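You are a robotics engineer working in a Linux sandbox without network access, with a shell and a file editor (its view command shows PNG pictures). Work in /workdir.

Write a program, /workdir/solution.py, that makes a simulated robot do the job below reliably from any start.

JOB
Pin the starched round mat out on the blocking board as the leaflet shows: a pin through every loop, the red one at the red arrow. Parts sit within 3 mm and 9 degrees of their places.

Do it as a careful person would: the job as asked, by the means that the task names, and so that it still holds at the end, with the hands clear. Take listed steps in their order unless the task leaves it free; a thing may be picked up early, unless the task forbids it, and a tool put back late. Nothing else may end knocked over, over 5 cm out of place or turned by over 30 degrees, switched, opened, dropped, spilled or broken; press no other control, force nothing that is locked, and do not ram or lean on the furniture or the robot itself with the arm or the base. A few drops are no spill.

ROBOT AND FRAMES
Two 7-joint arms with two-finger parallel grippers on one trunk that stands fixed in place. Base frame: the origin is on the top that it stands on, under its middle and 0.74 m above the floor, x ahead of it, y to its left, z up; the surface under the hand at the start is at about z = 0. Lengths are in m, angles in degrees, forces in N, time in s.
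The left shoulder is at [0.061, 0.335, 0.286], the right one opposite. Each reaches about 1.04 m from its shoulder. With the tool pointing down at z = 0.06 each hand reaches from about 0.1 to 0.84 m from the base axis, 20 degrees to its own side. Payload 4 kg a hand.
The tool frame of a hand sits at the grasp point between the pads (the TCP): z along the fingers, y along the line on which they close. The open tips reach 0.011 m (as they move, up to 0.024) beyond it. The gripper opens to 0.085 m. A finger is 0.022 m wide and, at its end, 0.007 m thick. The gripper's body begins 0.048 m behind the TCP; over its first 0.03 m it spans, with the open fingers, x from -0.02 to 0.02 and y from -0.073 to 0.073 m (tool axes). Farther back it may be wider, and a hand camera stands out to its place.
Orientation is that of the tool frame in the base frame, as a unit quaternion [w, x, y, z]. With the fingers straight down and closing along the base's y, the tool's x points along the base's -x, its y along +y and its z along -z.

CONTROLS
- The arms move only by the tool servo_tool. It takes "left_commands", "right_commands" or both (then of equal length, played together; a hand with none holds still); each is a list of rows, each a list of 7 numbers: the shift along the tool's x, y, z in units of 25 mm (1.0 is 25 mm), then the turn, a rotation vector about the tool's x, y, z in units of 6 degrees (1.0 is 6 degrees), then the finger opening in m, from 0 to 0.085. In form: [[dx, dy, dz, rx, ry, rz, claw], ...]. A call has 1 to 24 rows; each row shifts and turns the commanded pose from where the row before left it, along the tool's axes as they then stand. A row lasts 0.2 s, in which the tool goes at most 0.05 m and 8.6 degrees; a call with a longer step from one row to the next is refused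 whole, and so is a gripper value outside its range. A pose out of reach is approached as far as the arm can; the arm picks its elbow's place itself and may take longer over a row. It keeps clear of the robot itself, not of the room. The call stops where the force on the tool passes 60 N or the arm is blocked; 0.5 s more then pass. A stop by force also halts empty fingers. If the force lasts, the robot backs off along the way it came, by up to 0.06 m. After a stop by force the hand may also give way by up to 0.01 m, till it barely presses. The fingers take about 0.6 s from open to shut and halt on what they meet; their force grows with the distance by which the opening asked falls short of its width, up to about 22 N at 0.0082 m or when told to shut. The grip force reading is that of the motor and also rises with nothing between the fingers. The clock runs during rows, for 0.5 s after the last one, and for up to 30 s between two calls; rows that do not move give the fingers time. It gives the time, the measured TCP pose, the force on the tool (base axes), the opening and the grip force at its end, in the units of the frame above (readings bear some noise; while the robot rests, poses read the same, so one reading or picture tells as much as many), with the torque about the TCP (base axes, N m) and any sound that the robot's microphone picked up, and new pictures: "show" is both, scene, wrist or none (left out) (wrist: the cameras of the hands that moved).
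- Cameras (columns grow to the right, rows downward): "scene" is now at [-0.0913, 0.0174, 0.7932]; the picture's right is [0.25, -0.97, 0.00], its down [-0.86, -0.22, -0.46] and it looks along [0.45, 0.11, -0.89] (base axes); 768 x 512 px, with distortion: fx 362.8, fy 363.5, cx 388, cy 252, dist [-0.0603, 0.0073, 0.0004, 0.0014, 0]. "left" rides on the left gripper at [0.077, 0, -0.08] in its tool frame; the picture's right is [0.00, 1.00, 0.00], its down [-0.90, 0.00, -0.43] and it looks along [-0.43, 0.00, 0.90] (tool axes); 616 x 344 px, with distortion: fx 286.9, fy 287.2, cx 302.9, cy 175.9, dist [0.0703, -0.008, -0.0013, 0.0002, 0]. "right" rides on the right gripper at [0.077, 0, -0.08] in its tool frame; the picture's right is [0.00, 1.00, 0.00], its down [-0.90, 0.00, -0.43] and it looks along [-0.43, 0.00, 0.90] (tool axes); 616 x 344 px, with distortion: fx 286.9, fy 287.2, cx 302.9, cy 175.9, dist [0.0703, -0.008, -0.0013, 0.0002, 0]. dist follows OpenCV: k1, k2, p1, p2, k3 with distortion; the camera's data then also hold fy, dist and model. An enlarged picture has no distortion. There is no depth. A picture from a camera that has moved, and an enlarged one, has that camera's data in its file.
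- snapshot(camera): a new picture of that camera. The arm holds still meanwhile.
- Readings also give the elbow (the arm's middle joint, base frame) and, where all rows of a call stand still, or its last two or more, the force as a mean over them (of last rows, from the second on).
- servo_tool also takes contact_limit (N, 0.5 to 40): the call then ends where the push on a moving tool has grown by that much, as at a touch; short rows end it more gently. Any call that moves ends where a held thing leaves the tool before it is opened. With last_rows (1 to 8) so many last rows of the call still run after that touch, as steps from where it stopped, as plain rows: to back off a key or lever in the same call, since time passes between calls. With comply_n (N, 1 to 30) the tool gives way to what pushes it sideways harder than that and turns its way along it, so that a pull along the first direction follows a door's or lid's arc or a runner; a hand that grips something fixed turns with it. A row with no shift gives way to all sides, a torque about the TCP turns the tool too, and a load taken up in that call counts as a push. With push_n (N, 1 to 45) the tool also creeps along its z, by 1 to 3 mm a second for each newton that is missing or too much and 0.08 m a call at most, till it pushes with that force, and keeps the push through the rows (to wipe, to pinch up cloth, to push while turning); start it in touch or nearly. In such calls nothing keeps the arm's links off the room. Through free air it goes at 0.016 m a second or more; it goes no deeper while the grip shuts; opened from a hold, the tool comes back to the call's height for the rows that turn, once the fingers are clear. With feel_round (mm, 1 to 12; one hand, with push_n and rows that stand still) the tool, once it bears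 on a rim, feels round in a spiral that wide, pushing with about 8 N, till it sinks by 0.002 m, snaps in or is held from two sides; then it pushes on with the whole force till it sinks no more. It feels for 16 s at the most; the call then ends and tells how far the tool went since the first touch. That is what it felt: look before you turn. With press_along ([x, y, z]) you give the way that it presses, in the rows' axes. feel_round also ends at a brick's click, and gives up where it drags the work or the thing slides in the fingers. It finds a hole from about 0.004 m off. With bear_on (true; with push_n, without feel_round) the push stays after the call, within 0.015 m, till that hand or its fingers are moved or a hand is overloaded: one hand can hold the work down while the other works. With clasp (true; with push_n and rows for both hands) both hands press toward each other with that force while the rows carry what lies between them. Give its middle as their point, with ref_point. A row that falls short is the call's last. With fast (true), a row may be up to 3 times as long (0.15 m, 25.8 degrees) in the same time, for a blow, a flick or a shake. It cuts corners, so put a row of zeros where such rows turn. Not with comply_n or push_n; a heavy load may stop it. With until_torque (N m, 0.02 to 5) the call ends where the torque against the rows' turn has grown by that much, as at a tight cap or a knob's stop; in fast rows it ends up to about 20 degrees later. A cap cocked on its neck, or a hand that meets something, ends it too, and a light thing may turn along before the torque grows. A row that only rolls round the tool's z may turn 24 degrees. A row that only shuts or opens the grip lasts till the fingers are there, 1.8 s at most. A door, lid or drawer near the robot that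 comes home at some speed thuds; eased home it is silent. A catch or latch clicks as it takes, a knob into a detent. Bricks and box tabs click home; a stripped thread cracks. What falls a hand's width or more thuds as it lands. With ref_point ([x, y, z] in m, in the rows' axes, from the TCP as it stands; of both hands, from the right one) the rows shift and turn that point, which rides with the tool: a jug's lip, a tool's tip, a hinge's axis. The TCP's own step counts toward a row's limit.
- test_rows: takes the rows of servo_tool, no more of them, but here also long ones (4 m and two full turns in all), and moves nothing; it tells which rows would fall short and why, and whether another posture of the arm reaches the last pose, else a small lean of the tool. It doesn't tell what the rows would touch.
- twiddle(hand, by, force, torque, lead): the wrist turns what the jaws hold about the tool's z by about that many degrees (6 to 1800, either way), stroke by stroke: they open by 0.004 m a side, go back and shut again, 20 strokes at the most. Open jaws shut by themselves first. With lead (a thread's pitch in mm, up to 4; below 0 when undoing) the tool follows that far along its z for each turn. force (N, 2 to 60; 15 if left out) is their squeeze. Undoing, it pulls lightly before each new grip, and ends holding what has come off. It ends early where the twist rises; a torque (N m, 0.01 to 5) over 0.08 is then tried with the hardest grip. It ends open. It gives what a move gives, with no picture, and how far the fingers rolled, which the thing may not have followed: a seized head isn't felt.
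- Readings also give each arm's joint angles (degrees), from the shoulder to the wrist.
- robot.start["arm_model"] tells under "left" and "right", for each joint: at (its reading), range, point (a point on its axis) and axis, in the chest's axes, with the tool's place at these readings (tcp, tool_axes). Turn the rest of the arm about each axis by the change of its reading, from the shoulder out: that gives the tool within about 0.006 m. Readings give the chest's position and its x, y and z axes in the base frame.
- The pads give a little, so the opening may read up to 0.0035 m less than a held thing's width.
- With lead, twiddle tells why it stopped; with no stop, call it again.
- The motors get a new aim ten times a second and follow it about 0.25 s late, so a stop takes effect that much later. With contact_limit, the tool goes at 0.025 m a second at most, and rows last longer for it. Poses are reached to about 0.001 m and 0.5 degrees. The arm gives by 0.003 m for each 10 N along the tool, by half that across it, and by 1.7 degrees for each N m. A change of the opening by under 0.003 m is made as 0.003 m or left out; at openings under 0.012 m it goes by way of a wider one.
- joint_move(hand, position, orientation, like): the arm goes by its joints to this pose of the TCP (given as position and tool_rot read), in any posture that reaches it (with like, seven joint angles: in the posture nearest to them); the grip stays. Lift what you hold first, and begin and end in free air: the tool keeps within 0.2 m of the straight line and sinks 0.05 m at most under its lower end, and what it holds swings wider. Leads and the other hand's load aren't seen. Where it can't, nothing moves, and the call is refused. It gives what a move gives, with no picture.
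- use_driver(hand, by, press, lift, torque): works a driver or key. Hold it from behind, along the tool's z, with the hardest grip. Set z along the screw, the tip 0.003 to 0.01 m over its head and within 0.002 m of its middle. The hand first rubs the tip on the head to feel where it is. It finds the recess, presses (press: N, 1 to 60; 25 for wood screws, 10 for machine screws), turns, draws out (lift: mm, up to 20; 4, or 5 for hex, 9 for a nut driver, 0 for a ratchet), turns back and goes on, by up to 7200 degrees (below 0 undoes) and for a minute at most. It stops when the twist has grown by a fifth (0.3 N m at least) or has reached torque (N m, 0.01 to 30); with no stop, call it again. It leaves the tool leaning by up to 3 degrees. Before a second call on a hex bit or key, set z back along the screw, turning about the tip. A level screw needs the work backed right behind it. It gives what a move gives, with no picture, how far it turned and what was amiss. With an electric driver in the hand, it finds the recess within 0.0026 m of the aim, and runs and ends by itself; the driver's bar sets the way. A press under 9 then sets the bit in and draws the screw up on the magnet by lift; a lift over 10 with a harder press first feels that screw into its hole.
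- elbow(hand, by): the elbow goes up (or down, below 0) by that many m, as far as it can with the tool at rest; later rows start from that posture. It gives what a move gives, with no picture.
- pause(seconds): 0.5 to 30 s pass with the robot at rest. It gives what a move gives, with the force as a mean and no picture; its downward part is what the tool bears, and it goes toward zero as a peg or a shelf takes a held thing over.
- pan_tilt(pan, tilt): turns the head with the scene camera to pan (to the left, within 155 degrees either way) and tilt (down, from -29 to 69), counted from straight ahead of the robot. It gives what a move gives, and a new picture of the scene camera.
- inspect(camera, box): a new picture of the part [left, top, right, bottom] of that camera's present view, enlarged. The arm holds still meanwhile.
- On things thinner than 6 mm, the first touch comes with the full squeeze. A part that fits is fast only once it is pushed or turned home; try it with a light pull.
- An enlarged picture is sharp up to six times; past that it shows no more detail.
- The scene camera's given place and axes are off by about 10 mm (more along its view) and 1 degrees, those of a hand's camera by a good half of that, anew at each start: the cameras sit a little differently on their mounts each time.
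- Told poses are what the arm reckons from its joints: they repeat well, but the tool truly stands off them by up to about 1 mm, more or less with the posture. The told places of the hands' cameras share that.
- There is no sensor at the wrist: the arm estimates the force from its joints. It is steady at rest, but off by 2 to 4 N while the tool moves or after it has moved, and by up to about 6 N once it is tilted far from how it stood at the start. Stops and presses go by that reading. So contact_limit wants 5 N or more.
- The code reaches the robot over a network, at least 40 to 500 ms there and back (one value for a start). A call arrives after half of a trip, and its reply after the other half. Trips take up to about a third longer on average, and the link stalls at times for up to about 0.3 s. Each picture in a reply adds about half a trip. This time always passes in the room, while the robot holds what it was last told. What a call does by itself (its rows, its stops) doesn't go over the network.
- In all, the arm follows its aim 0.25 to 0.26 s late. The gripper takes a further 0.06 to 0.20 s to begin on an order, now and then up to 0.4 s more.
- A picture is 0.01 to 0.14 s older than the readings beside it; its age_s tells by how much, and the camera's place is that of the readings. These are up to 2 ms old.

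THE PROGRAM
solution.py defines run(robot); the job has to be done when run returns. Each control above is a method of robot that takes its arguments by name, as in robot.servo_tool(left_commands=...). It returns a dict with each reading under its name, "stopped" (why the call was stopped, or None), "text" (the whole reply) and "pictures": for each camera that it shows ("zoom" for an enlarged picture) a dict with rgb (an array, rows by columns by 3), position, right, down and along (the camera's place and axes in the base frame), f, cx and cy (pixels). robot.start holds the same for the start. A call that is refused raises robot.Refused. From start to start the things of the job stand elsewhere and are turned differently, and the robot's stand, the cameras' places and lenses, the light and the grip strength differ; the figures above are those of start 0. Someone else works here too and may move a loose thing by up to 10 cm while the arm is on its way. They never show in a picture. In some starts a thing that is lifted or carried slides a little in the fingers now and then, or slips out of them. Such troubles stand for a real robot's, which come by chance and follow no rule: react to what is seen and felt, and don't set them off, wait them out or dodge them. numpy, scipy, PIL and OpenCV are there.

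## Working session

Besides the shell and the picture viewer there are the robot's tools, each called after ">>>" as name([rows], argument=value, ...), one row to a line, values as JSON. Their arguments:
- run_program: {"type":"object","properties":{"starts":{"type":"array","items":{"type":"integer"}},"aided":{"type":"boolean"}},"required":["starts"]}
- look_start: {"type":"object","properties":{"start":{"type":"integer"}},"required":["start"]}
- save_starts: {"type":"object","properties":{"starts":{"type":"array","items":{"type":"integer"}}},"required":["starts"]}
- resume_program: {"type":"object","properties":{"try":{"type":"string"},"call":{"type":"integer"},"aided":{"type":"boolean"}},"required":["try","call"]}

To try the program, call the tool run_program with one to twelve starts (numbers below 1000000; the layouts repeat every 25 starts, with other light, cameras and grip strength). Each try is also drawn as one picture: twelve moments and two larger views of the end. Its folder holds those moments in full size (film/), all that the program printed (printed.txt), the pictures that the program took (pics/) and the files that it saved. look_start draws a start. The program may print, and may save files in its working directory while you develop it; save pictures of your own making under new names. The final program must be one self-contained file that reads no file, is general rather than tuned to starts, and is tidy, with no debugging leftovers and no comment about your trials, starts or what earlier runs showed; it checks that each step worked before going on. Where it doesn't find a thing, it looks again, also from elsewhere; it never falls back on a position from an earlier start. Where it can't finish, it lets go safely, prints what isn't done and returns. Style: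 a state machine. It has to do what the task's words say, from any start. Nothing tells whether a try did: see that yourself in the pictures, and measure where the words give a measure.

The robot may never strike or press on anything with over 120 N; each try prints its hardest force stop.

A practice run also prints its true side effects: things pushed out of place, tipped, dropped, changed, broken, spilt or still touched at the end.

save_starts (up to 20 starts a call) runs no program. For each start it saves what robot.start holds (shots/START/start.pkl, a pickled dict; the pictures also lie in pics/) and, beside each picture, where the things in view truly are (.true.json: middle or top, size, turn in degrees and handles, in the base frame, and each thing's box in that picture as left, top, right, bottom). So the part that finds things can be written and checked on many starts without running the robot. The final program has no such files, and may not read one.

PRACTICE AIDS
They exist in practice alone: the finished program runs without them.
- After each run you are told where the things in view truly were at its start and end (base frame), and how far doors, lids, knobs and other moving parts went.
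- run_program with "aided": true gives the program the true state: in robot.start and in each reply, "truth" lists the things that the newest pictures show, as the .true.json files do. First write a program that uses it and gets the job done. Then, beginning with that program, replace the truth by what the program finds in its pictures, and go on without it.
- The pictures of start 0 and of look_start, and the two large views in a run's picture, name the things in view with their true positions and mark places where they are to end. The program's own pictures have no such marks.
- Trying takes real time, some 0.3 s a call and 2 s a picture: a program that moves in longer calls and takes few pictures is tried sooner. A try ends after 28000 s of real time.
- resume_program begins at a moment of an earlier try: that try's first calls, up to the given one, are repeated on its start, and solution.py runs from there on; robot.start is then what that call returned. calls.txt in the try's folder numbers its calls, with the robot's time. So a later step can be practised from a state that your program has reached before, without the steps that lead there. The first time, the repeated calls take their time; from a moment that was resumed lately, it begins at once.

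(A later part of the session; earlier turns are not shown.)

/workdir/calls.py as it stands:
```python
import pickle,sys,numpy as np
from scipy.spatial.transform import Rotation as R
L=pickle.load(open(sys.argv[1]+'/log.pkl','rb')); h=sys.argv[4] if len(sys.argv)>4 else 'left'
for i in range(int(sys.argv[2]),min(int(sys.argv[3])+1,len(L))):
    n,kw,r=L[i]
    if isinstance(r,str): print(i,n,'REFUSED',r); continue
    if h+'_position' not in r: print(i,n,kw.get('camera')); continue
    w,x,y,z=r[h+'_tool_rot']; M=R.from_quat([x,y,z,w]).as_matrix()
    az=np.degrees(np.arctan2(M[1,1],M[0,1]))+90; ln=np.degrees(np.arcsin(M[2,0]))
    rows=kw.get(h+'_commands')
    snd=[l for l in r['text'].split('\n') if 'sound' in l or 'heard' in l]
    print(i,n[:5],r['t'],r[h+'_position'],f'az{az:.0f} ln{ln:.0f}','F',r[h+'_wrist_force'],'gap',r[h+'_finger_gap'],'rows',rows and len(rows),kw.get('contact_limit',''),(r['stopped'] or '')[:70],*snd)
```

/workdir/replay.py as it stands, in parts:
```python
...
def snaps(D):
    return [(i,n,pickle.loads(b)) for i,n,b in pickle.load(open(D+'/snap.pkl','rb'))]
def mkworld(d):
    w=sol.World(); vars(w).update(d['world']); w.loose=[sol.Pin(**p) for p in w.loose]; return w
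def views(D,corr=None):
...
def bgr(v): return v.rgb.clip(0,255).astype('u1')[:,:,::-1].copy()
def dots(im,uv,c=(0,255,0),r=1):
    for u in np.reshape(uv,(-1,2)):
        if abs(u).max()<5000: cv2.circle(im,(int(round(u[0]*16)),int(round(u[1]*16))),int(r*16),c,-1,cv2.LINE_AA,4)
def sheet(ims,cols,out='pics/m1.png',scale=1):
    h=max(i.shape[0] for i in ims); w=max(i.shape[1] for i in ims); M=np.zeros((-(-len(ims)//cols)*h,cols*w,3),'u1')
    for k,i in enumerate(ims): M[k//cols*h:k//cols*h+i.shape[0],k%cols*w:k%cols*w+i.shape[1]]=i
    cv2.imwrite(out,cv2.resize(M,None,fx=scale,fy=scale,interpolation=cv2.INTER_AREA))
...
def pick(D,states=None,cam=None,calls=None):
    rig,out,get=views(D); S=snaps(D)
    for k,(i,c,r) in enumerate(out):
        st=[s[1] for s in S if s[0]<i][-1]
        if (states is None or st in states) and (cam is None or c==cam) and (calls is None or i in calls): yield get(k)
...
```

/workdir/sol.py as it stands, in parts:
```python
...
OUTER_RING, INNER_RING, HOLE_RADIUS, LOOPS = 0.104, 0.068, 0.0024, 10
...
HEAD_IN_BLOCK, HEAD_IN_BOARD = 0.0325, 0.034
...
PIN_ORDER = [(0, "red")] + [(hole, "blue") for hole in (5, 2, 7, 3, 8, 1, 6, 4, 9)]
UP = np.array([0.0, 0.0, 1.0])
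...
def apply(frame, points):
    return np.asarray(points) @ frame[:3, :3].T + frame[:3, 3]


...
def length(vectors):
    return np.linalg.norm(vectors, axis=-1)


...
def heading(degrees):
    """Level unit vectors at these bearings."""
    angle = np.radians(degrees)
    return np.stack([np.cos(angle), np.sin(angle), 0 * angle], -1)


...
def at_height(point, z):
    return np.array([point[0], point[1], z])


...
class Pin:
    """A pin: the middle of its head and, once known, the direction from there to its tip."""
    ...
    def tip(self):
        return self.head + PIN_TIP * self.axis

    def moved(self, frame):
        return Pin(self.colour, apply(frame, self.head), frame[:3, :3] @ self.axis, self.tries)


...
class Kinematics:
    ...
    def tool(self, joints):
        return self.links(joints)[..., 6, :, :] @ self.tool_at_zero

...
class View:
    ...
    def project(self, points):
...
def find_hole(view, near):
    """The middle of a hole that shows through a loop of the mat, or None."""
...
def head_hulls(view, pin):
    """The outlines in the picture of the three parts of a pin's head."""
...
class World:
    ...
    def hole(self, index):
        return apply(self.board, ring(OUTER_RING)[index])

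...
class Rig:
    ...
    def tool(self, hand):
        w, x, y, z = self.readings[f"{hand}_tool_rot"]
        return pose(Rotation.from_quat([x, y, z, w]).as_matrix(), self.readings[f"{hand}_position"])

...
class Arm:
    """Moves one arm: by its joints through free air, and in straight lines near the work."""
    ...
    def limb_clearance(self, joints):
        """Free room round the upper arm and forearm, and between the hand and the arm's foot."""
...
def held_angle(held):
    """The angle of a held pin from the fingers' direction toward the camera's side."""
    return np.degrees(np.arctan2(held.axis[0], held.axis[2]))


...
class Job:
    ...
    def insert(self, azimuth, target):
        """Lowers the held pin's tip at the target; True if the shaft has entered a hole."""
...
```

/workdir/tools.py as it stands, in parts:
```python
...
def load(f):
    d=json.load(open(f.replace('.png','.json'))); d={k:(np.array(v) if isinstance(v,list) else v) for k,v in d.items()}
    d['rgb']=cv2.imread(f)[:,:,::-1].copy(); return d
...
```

View /workdir/pics/m1.png

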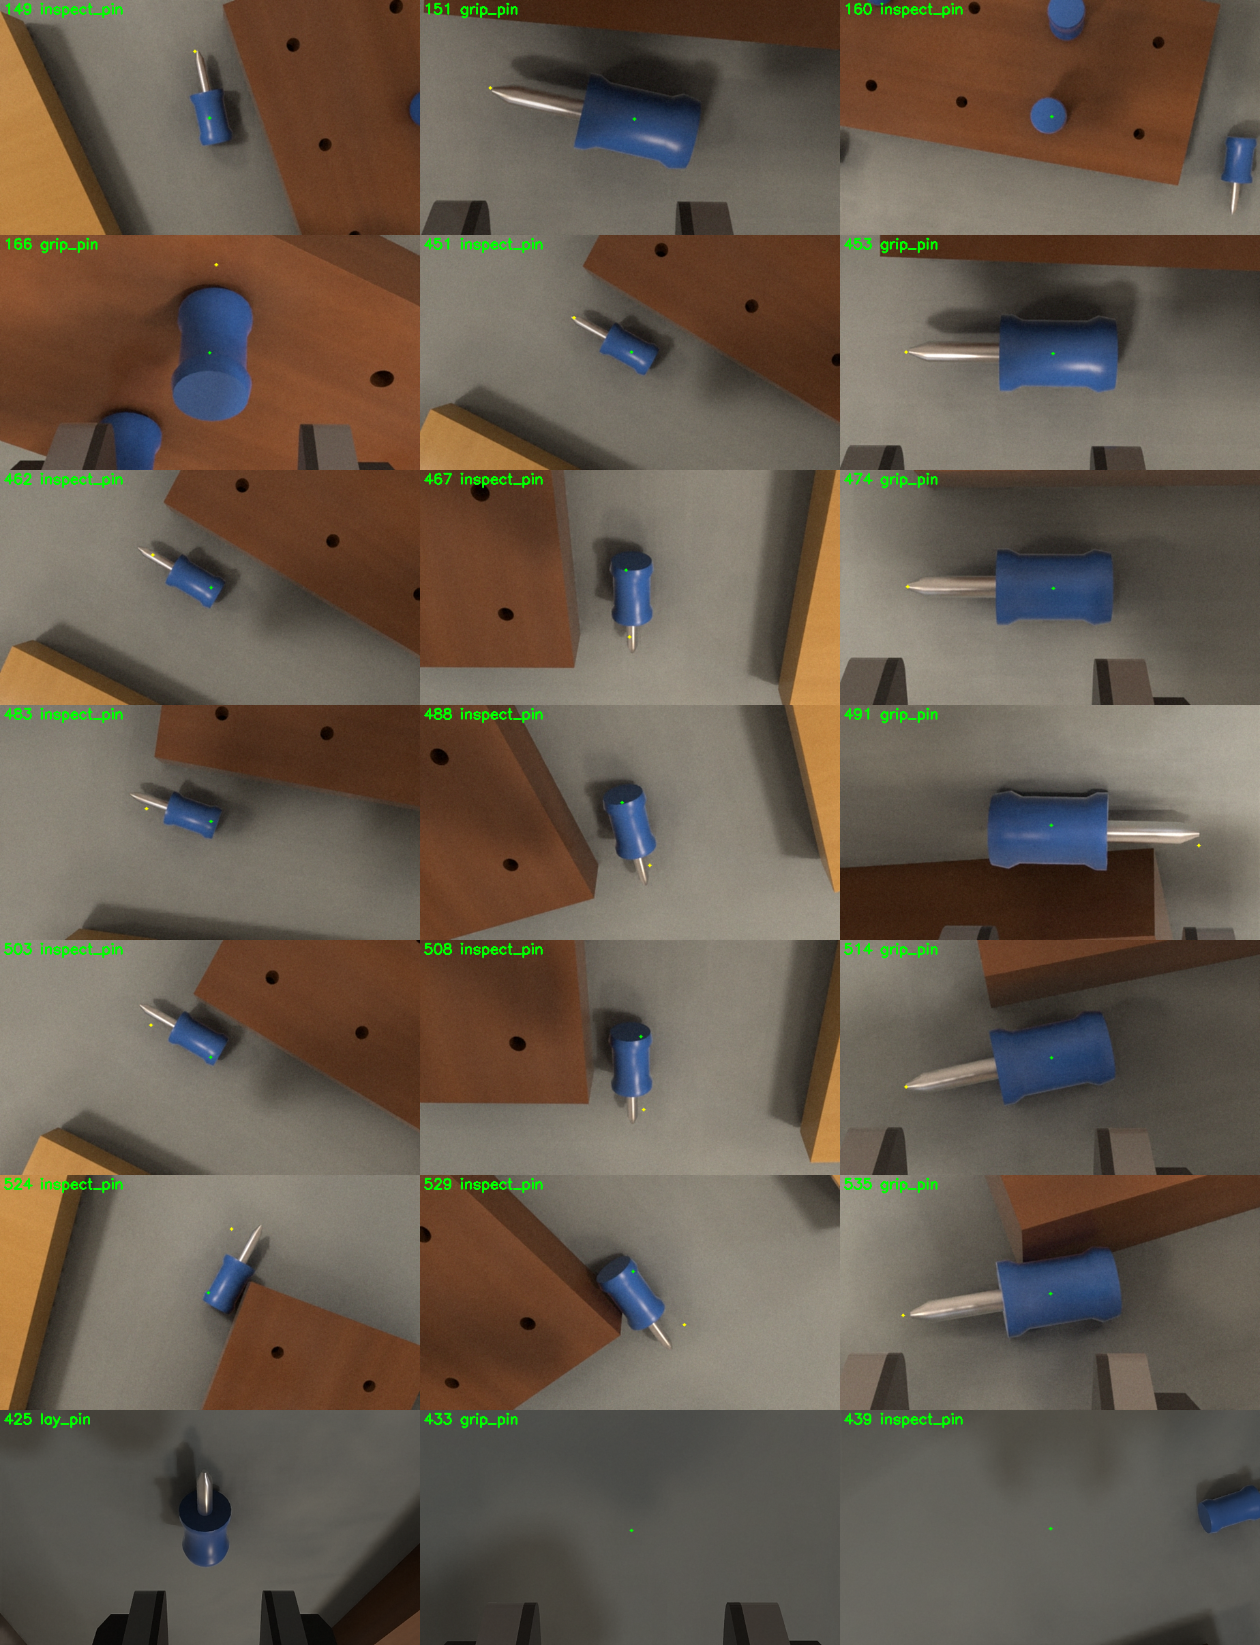

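```bash
cd /workdir && cat > /tmp/a.py <<'E'
import sys; sys.path.insert(0,'/workdir')
from replay import *
from sol import *
np.set_printoptions(precision=3,suppress=True,linewidth=200)
for s in (1,7):
    D=f'runs/011_start{s}'; rig,out,get=views(D); w=mkworld(snaps(D)[-1][2]); arm=Arm(rig,'left',w)
    L=pickle.load(open(D+'/log.pkl','rb')); last=L[0][2]; k=0; mn=1
    for i,(n,kw,r) in enumerate(L):
        if isinstance(r,str): continue
        if n=='joint_move' and kw['hand']=='left' and length(np.array(kw['position'])-last['left_position'])<0.004:
            a,b=np.array(last['left_joint angles']),np.array(r['left_joint angles']); k+=1
            dev=arm.shape.tool((a+b)/2)[:3,3]-arm.shape.tool(a)[:3,3]
            if k%2: print(s,i,a.round(),np.round(kw['like']),b.round(),(dev*1000).round(),arm.limb_clearance(a).round(3))
        if 'left_position' in r: last=r; mn=min(mn,arm.limb_clearance(np.array(r['left_joint angles'])) if i>5 else 1)
    print('min limb',mn)
ims=[]
for s in (20,3):
  for v in pick(f'runs/011_start{s}',('set_pin',),'left'):
    w=v.world; idx=next(e for e in PIN_ORDER if e[0] not in w.placed)[0]; h=w.hole(idx)
    if apply(v.tool,Pin(**v.snap['held']).tip)[2]<0.05: continue
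    f=find_hole(v,h); im=bgr(v); dots(im,v.project(h+HOLE_RADIUS*heading(np.arange(0,360,30.))),(255,255,0))
    if f is not None: dots(im,v.project(f+HOLE_RADIUS*heading(np.arange(0,360,30.))))
    c=v.project(h).astype(int); ims.append(cv2.getRectSubPix(im,(200,170),(int(c[0]),int(c[1]))))
sheet(ims,7)
E
python3 /tmp/a.py
```

```text
1 29 [  -2.  -13.    0.  108.   -0.   84. -118.] [  -0.  -13.    1.  108.    0.   84. -119.] [  -2.  -13.    0.  108.    0.   84. -118.] [ 0.  0. -0.] 0.097
1 109 [  24.   51.  -13.   93.   33.   80. -120.] [  32.   50.    1.   93.   25.   76. -113.] [  33.   50.    3.   93.   24.   75. -112.] [-1.  1. -1.] 0.122
1 114 [ 29.  39. -14. 115.   0.  66. -14.] [ 39.  38.   0. 115.  -7.  67.  -4.] [ 38.  38.  -1. 115.  -6.  67.  -5.] [-0.  0. -0.] 0.121
1 140 [  8.  41.  18. 109. -37.  71. -74.] [ 18.  44.  32. 109. -43.  77. -66.] [ 17.  44.  31. 109. -42.  77. -67.] [-1. -0. -0.] 0.109
1 184 [ 29.  46.  -4.  92.   4.  78. -64.] [ 39.  46.  12.  92.  -5.  78. -54.] [ 39.  46.  12.  92.  -5.  78. -54.] [-1.  1. -1.] 0.125
1 289 [-24.  37. -14. 110. -12.  35. -78.] [-14.  36.   0. 110. -25.  38. -66.] [-14.  36.   0. 110. -25.  37. -66.] [-2. -0. -2.] 0.077
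1 312 [ 31.  45. -12.  99.  10.  76. -51.] [ 39.  44.   1. 100.   3.  75. -43.] [ 39.  44.   1. 100.   3.  76. -43.] [-1.  1. -0.] 0.125
1 340 [ -32.   31.  -10.  119.   13.   42. -122.] [ -21.   30.    4.  119.    3.   42. -111.] [ -21.   31.    4.  119.    3.   42. -111.] [-1. -0. -1.] 0.033
1 344 [-27.  31. -10. 115.   3.  42. -33.] [-17.  31.   4. 115.  -7.  43. -23.] [-17.  30.   4. 115.  -7.  42. -23.] [-1. -0. -1.] 0.052
1 348 [-24.  33. -13. 111.  -6.  39.  55.] [-14.  33.   2. 111. -18.  41.  67.] [-15.  33.   1. 111. -17.  41.  66.] [-1.  0. -1.] 0.078
1 373 [  36.   30.   -9.   90. -120.  -59.   36.] [  47.   29.    9.   90. -128.  -52.   42.] [  45.   29.    6.   90. -126.  -54.   40.] [-1.  0. -2.] 0.118
1 388 [ 54.  56.  33. 111.  49. -52. -41.] [ 52.  55.  30. 111.  48. -51. -39.] [ 51.  54.  29. 111.  49. -50. -39.] [ 1. -0. -0.] 0.131
1 442 [ 22.  56. -20.  84.  38.  88. -80.] [ 34.  54.   2.  84.  25.  80. -67.] [ 35.  54.   4.  85.  24.  80. -67.] [-4.  1. -3.] 0.099
1 474 [-31.  44. -24.  94.  23.  47.  74.] [-17.  41.  -0.  95.   0.  44.  93.] [-18.  41.  -2.  95.   2.  44.  92.] [-5. -3. -4.] 0.027
min limb 0.024669786522405646
7 25 [ -2. -13.  -0. 108.  -0.  84.  32.] [ -0. -13.   1. 108.   0.  84.  31.] [ -2. -13.  -0. 108.  -0.  84.  32.] [-0. -0. -0.] 0.155
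7 104 [ 21.  44. -16.  94.  44.  81. -63.] [ 32.  43.   1.  95.  35.  75. -55.] [ 32.  44.   2.  95.  35.  75. -55.] [-2. -0. -2.] 0.134
7 136 [  30.   33.   15.   99.  -11.   50. -160.] [  42.   35.   34.   99.  -24.   53. -148.] [  42.   35.   34.   99.  -24.   53. -148.] [-2.  2. -3.] 0.128
7 210 [-20.  40. -23. 119.  -7.  59. -27.] [ -3.  37.   0. 119. -19.  62. -11.] [ -3.  37.   0. 119. -19.  62. -12.] [-4.  1. -1.] 0.137
7 238 [ -9.  46.  20. 123.  27.  48. -72.] [ -0.  49.  33. 124.  17.  45. -60.] [ -0.  49.  32. 124.  17.  45. -60.] [-2. -1. -0.] 0.142
7 242 [-14.  42.  14. 114.   4.  68.  15.] [ -2.  45.  30. 114.  -5.  69.  27.] [ -4.  44.  28. 114.  -4.  69.  25.] [-1. -1. -0.] 0.127
7 292 [ 12.  44. -20. 106.  26.  75.   2.] [ 25.  41.   0. 107.  17.  70.  14.] [ 25.  41.   0. 106.  17.  70.  14.] [-2.  0. -1.] 0.152
7 340 [-42.  26. -10. 133. -99. -23.   2.] [-54.  29. -27. 132. -95. -31.  -2.] [-54.  29. -26. 132. -95. -31.  -1.] [-1.  0. -2.] 0.205
7 371 [-96.  29. -14. 129.  37.  35.  30.] [-85.  28.  -0. 130.  27.  31.  41.] [-84.  28.   0. 130.  26.  31.  41.] [ 0. -2. -1.] 0.03
7 403 [-139.   51.    5.  112.  146.  -66.   -8.] [-143.   51.   -0.  112.  149.  -64.  -11.] [-143.   51.    0.  112.  149.  -64.  -11.] [ 0. -1. -0.] 0.064
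7 417 [-137.   44.   18.  130.  145.  -63.    8.] [-150.   43.    0.  129.  153.  -56.   -4.] [-147.   43.    4.  129.  151.  -58.   -2.] [ 1. -1. -0.] 0.075
7 434 [-72.  26.   2. 137.  44. -10.  42.] [-59.  27.  19. 137.  64. -17.  22.] [-60.  27.  18. 137.  63. -17.  22.] [-0.  3. -0.] 0.099
7 468 [ -32.   48.   19.   80.  -17.   54. -144.] [ -43.   47.   -0.   80.    0.   52. -157.] [ -41.   47.    3.   80.   -3.   52. -155.] [-3. -1. -2.] 0.004
7 519 [ -0.  32. -14. 100. -10.  49.  95.] [ 11.  31.   3. 100. -21.  52. 105.] [ 10.  31.   1. 100. -20.  52. 104.] [-1. -0. -1.] 0.115
min limb 0.0024335350316581628
```

View /workdir/pics/m1.png

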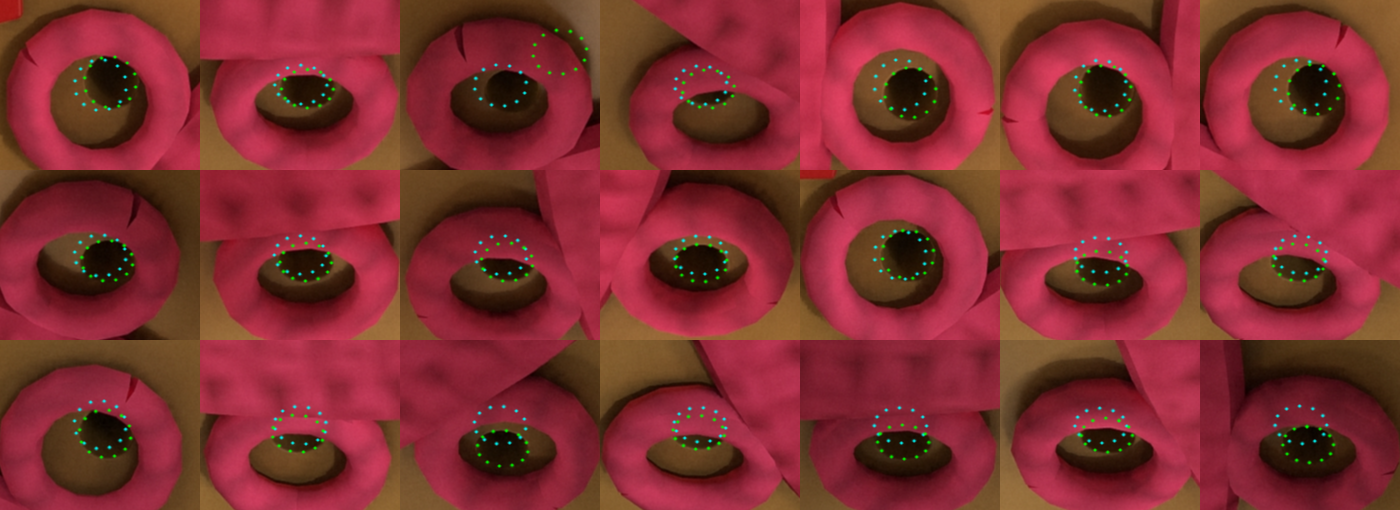

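```bash
cd /workdir && cat > /tmp/a.py <<'E'
import sys; sys.path.insert(0,'/workdir')
from replay import *
from sol import *
np.set_printoptions(precision=1,suppress=True,linewidth=200)
A=[]
for s in (1,3,6,7,11,20):
    D=f'runs/011_start{s}'; L=pickle.load(open(D+'/log.pkl','rb')); S=snaps(D)
    T=[r['truth'] for n,kw,r in L if not isinstance(r,str) and r['pictures']][-1]; P=np.array([t['centre'] for t in T if 'blocking pin' in t['name']])
    row=[]
    for k,(i,n,d) in enumerate(S):
        if n!='insert' or S[k+1][1]!='check_pin': continue
        az,tg=d['args']; w=mkworld(d); idx=next(e for e in PIN_ORDER if e[0] not in w.placed)[0]; h=w.hole(idx)
        t=P[length((P-h)[:,:2]).argmin()]; B=np.array([heading(az),heading(az+90.)])*1000
        r=L[i+2][2]; r0=L[i+1][2]
        row.append(np.r_[B@(h-t),B@(tg-t),held_angle(Pin(**d['held'])),bool(r['stopped']),np.array(r['left_wrist_force'])-r0['left_wrist_force']])
    row=np.array(row); print(s,'prior',row[:,:2].mean(0),row[:,:2].std(0),'found',row[:,2:4].mean(0),row[:,2:4].std(0),'max',abs(row[:,:4]).max(0),'stops',row[:,5].sum()); A.append(row)
    if s==3: print(row)
A=np.concatenate(A)
for k in (0,1): print([round(float(np.sqrt(np.mean((A[:,k]*(1-f)+A[:,2+k]*f)**2))),2) for f in (0,.25,.5,.75,1)])
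E
python3 /tmp/a.py; grep -n "did not go" -B18 runs/011_start20/trace.txt | head -8;  python3 calls.py runs/011_start20 232 262 | cut -c1-150
```

```text
1 prior [0.4 0.4] [0.3 0.4] found [-0.8 -0.3] [0.6 0.4] max [0.9 1.  1.7 1.2] stops 2.0
3 prior [-0.2  0.3] [1.  0.6] found [-1.1  0.1] [0.8 0.5] max [1.9 1.6 2.1 0.9] stops 4.0
[[-0.4  1.6 -0.3  0.9 16.3  0.  -0.4  0.1  1.5]
 [ 0.8  0.4 -1.1  0.3 45.   1.   3.6 -0.5  0.3]
 [-1.3  0.1  0.7  0.4 40.1  0.   0.  -3.   1.5]
 [-1.2  1.1 -2.1  0.7 18.4  0.  -1.  -1.7 -1.4]
 [-1.2 -0.2 -0.7  0.1 40.2  0.   2.2  2.3  1. ]
 [ 1.9 -0.6 -1.2 -0.7 40.1  1.  -2.3  1.4  0.4]
 [-1.1 -0.2 -0.6 -0.  45.3  1.  -1.4 -0.2  2.7]
 [ 0.3  0.5 -2.   0.3 45.1  1.   2.3  0.1  0.5]
 [-0.7  0.1 -2.  -0.4 45.2  0.   3.3 -1.7 -1.1]
 [ 0.9  0.3 -1.7 -0.3 39.9  0.   1.  -1.3  0.5]]
6 prior [-0.6 -0.1] [0.4 0.6] found [-0.1 -0.3] [0.4 0.3] max [1.  0.9 0.7 0.7] stops 0.0
7 prior [0.5 0.8] [0.6 0.5] found [-0.3  0.1] [0.4 0.4] max [1.5 1.5 0.8 0.8] stops 0.0
11 prior [ 0.6 -0.4] [0.6 0.8] found [-0.1 -0.3] [0.7 0.3] max [1.6 1.4 1.2 1. ] stops 0.0
20 prior [0.5 0.4] [0.5 0.6] found [-0.  -0.2] [0.5 0.5] max [1.1 1.5 0.9 1.1] stops 0.0
[0.8, 0.65, 0.59, 0.66, 0.82]
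[0.75, 0.64, 0.54, 0.48, 0.47]
40-[196] t=343.5 lay_pin
41-[206] t=360.7 grip_pin
42-[214] t=371.0 set_pin
43-   find_hole [ 6.5 -0.5  0. ]
44-   fit_held_pin (array([0., 0., 0.]), np.float64(0.0))
45-[227] t=401.5 insert
46-   fit_held_pin (array([0., 0., 0.]), np.float64(0.0))
47-[231] t=404.9 insert
232 servo 405.9 [0.3762, 0.4762, 0.0673] az50 ln-40 F [0.6, 0.7, -0.1] gap 0.0136 rows 1  
233 servo 407.4 [0.3764, 0.4764, 0.0652] az50 ln-40 F [-0.7, 0.4, 1.3] gap 0.0136 rows 13 5 stopped in row 5 (left hand): the force on the tool change
234 servo 408.2 [0.3748, 0.4764, 0.0731] az50 ln-40 F [1.1, 0.5, -2.0] gap 0.0136 rows 1  
235 inspect left
236 servo 409.2 [0.3736, 0.4737, 0.0671] az50 ln-40 F [1.0, 0.2, -0.4] gap 0.0136 rows 1  
237 servo 410.8 [0.3731, 0.4737, 0.0652] az50 ln-40 F [2.1, 0.6, -0.1] gap 0.0136 rows 13 5 stopped in row 5 (left hand): the force on the tool change
238 servo 411.6 [0.3738, 0.4738, 0.0725] az50 ln-40 F [0.1, -1.4, -1.4] gap 0.0136 rows 1  
239 inspect left
240 servo 412.6 [0.3737, 0.4762, 0.0682] az50 ln-40 F [1.1, 0.1, -1.1] gap 0.0136 rows 1  
241 servo 414.1 [0.3736, 0.4762, 0.0651] az50 ln-40 F [1.3, 0.2, 0.0] gap 0.0136 rows 13 5 stopped in row 5 (left hand): the force on the tool changed
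242 servo 414.9 [0.3743, 0.4757, 0.0729] az50 ln-40 F [1.9, -0.7, -2.0] gap 0.0136 rows 1  
243 inspect left
244 servo 415.9 [0.377, 0.4739, 0.0675] az50 ln-40 F [0.9, 1.4, 0.4] gap 0.0136 rows 1  
245 servo 418.2 [0.3768, 0.4737, 0.0612] az50 ln-40 F [1.4, 0.3, 1.3] gap 0.0136 rows 13 5 stopped in row 8 (left hand): the force on the tool changed
246 servo 419.2 [0.376, 0.4746, 0.0733] az50 ln-40 F [1.3, -0.2, -1.5] gap 0.0136 rows 2  
247 inspect left
248 servo 420.1 [0.3765, 0.4775, 0.0675] az50 ln-40 F [1.1, 0.4, -1.8] gap 0.0136 rows 1  
249 servo 422.2 [0.3771, 0.4777, 0.061] az50 ln-40 F [1.7, -0.2, 0.1] gap 0.0136 rows 13 5 stopped in row 8 (left hand): the force on the tool changed
250 servo 423.3 [0.3769, 0.4774, 0.0728] az50 ln-40 F [0.6, -0.6, -1.5] gap 0.0136 rows 2  
251 inspect left
252 servo 424.2 [0.3721, 0.4732, 0.068] az50 ln-40 F [1.3, 0.5, 0.3] gap 0.0136 rows 1  
253 servo 425.9 [0.3721, 0.4734, 0.0651] az50 ln-40 F [1.5, 0.1, -0.6] gap 0.0136 rows 13 5 stopped in row 5 (left hand): the force on the tool change
254 servo 426.8 [0.3734, 0.472, 0.0728] az50 ln-40 F [1.3, 0.9, -1.8] gap 0.0136 rows 1  
255 servo 427.8 [0.3732, 0.4723, 0.1035] az50 ln-40 F [0.3, 0.0, -2.9] gap 0.0136 rows 2  
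256 servo 429.0 [0.3731, 0.4722, 0.1031] az50 ln-40 F [0.3, -0.1, -2.9] gap 0.0136 rows 3  
257 servo 433.5 [0.4732, 0.4081, 0.0956] az62 ln-11 F [0.2, 0.1, -0.6] gap 0.0136 rows 16  
258 joint 436.0 [0.4806, 0.4306, 0.1852] az77 ln10 F [0.9, 0.5, 1.3] gap 0.0136 rows None  
259 joint 438.4 [0.5156, 0.5126, 0.1551] az84 ln28 F [0.6, 0.2, 0.9] gap 0.0136 rows None  
260 servo 442.8 [0.3839, 0.5296, 0.0655] az100 ln50 F [0.2, 1.2, 1.5] gap 0.0136 rows 19  
261 servo 443.6 [0.384, 0.5299, 0.0657] az100 ln50 F [0.2, 1.1, 1.3] gap 0.0136 rows 1  
262 servo 444.6 [0.3836, 0.5304, 0.0399] az100 ln50 F [0.2, 0.4, 2.4] gap 0.0136 rows 2  
```

```bash
cd /workdir && cat > /tmp/a.py <<'E'
import sys; sys.path.insert(0,'/workdir')
from replay import *
from sol import *
ims=[]; ims2=[]
for s in (1,3,6,7,11,20):
  k=0
  for v in pick(f'runs/011_start{s}',('check_pin','set_pin'),'left'):
    w=v.world
    if v.state=='check_pin':
        k+=1
        if k not in (1,2,5,8,10): continue
        idx=list(w.placed)[-1]; p=Pin('b',at_height(w.hole(idx),HEAD_IN_BOARD),-UP); L=ims
    else:
        p=Pin(**v.snap['held']).moved(v.tool); L=ims2
        if p.tip[2]>0.05 or k+1 not in (1,2,5,8,10) or len(ims2)>len(ims): continue
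    im=bgr(v); dots(im,np.concatenate(head_hulls(v,p)),r=.8); dots(im,v.project(p.tip),(0,255,255))
    L.append(cv2.resize(im[:,170:450],None,fx=.6,fy=.6,interpolation=cv2.INTER_AREA))
sheet(ims+ims2,10)
E
python3 /tmp/a.py
```

```text
(no output)
```

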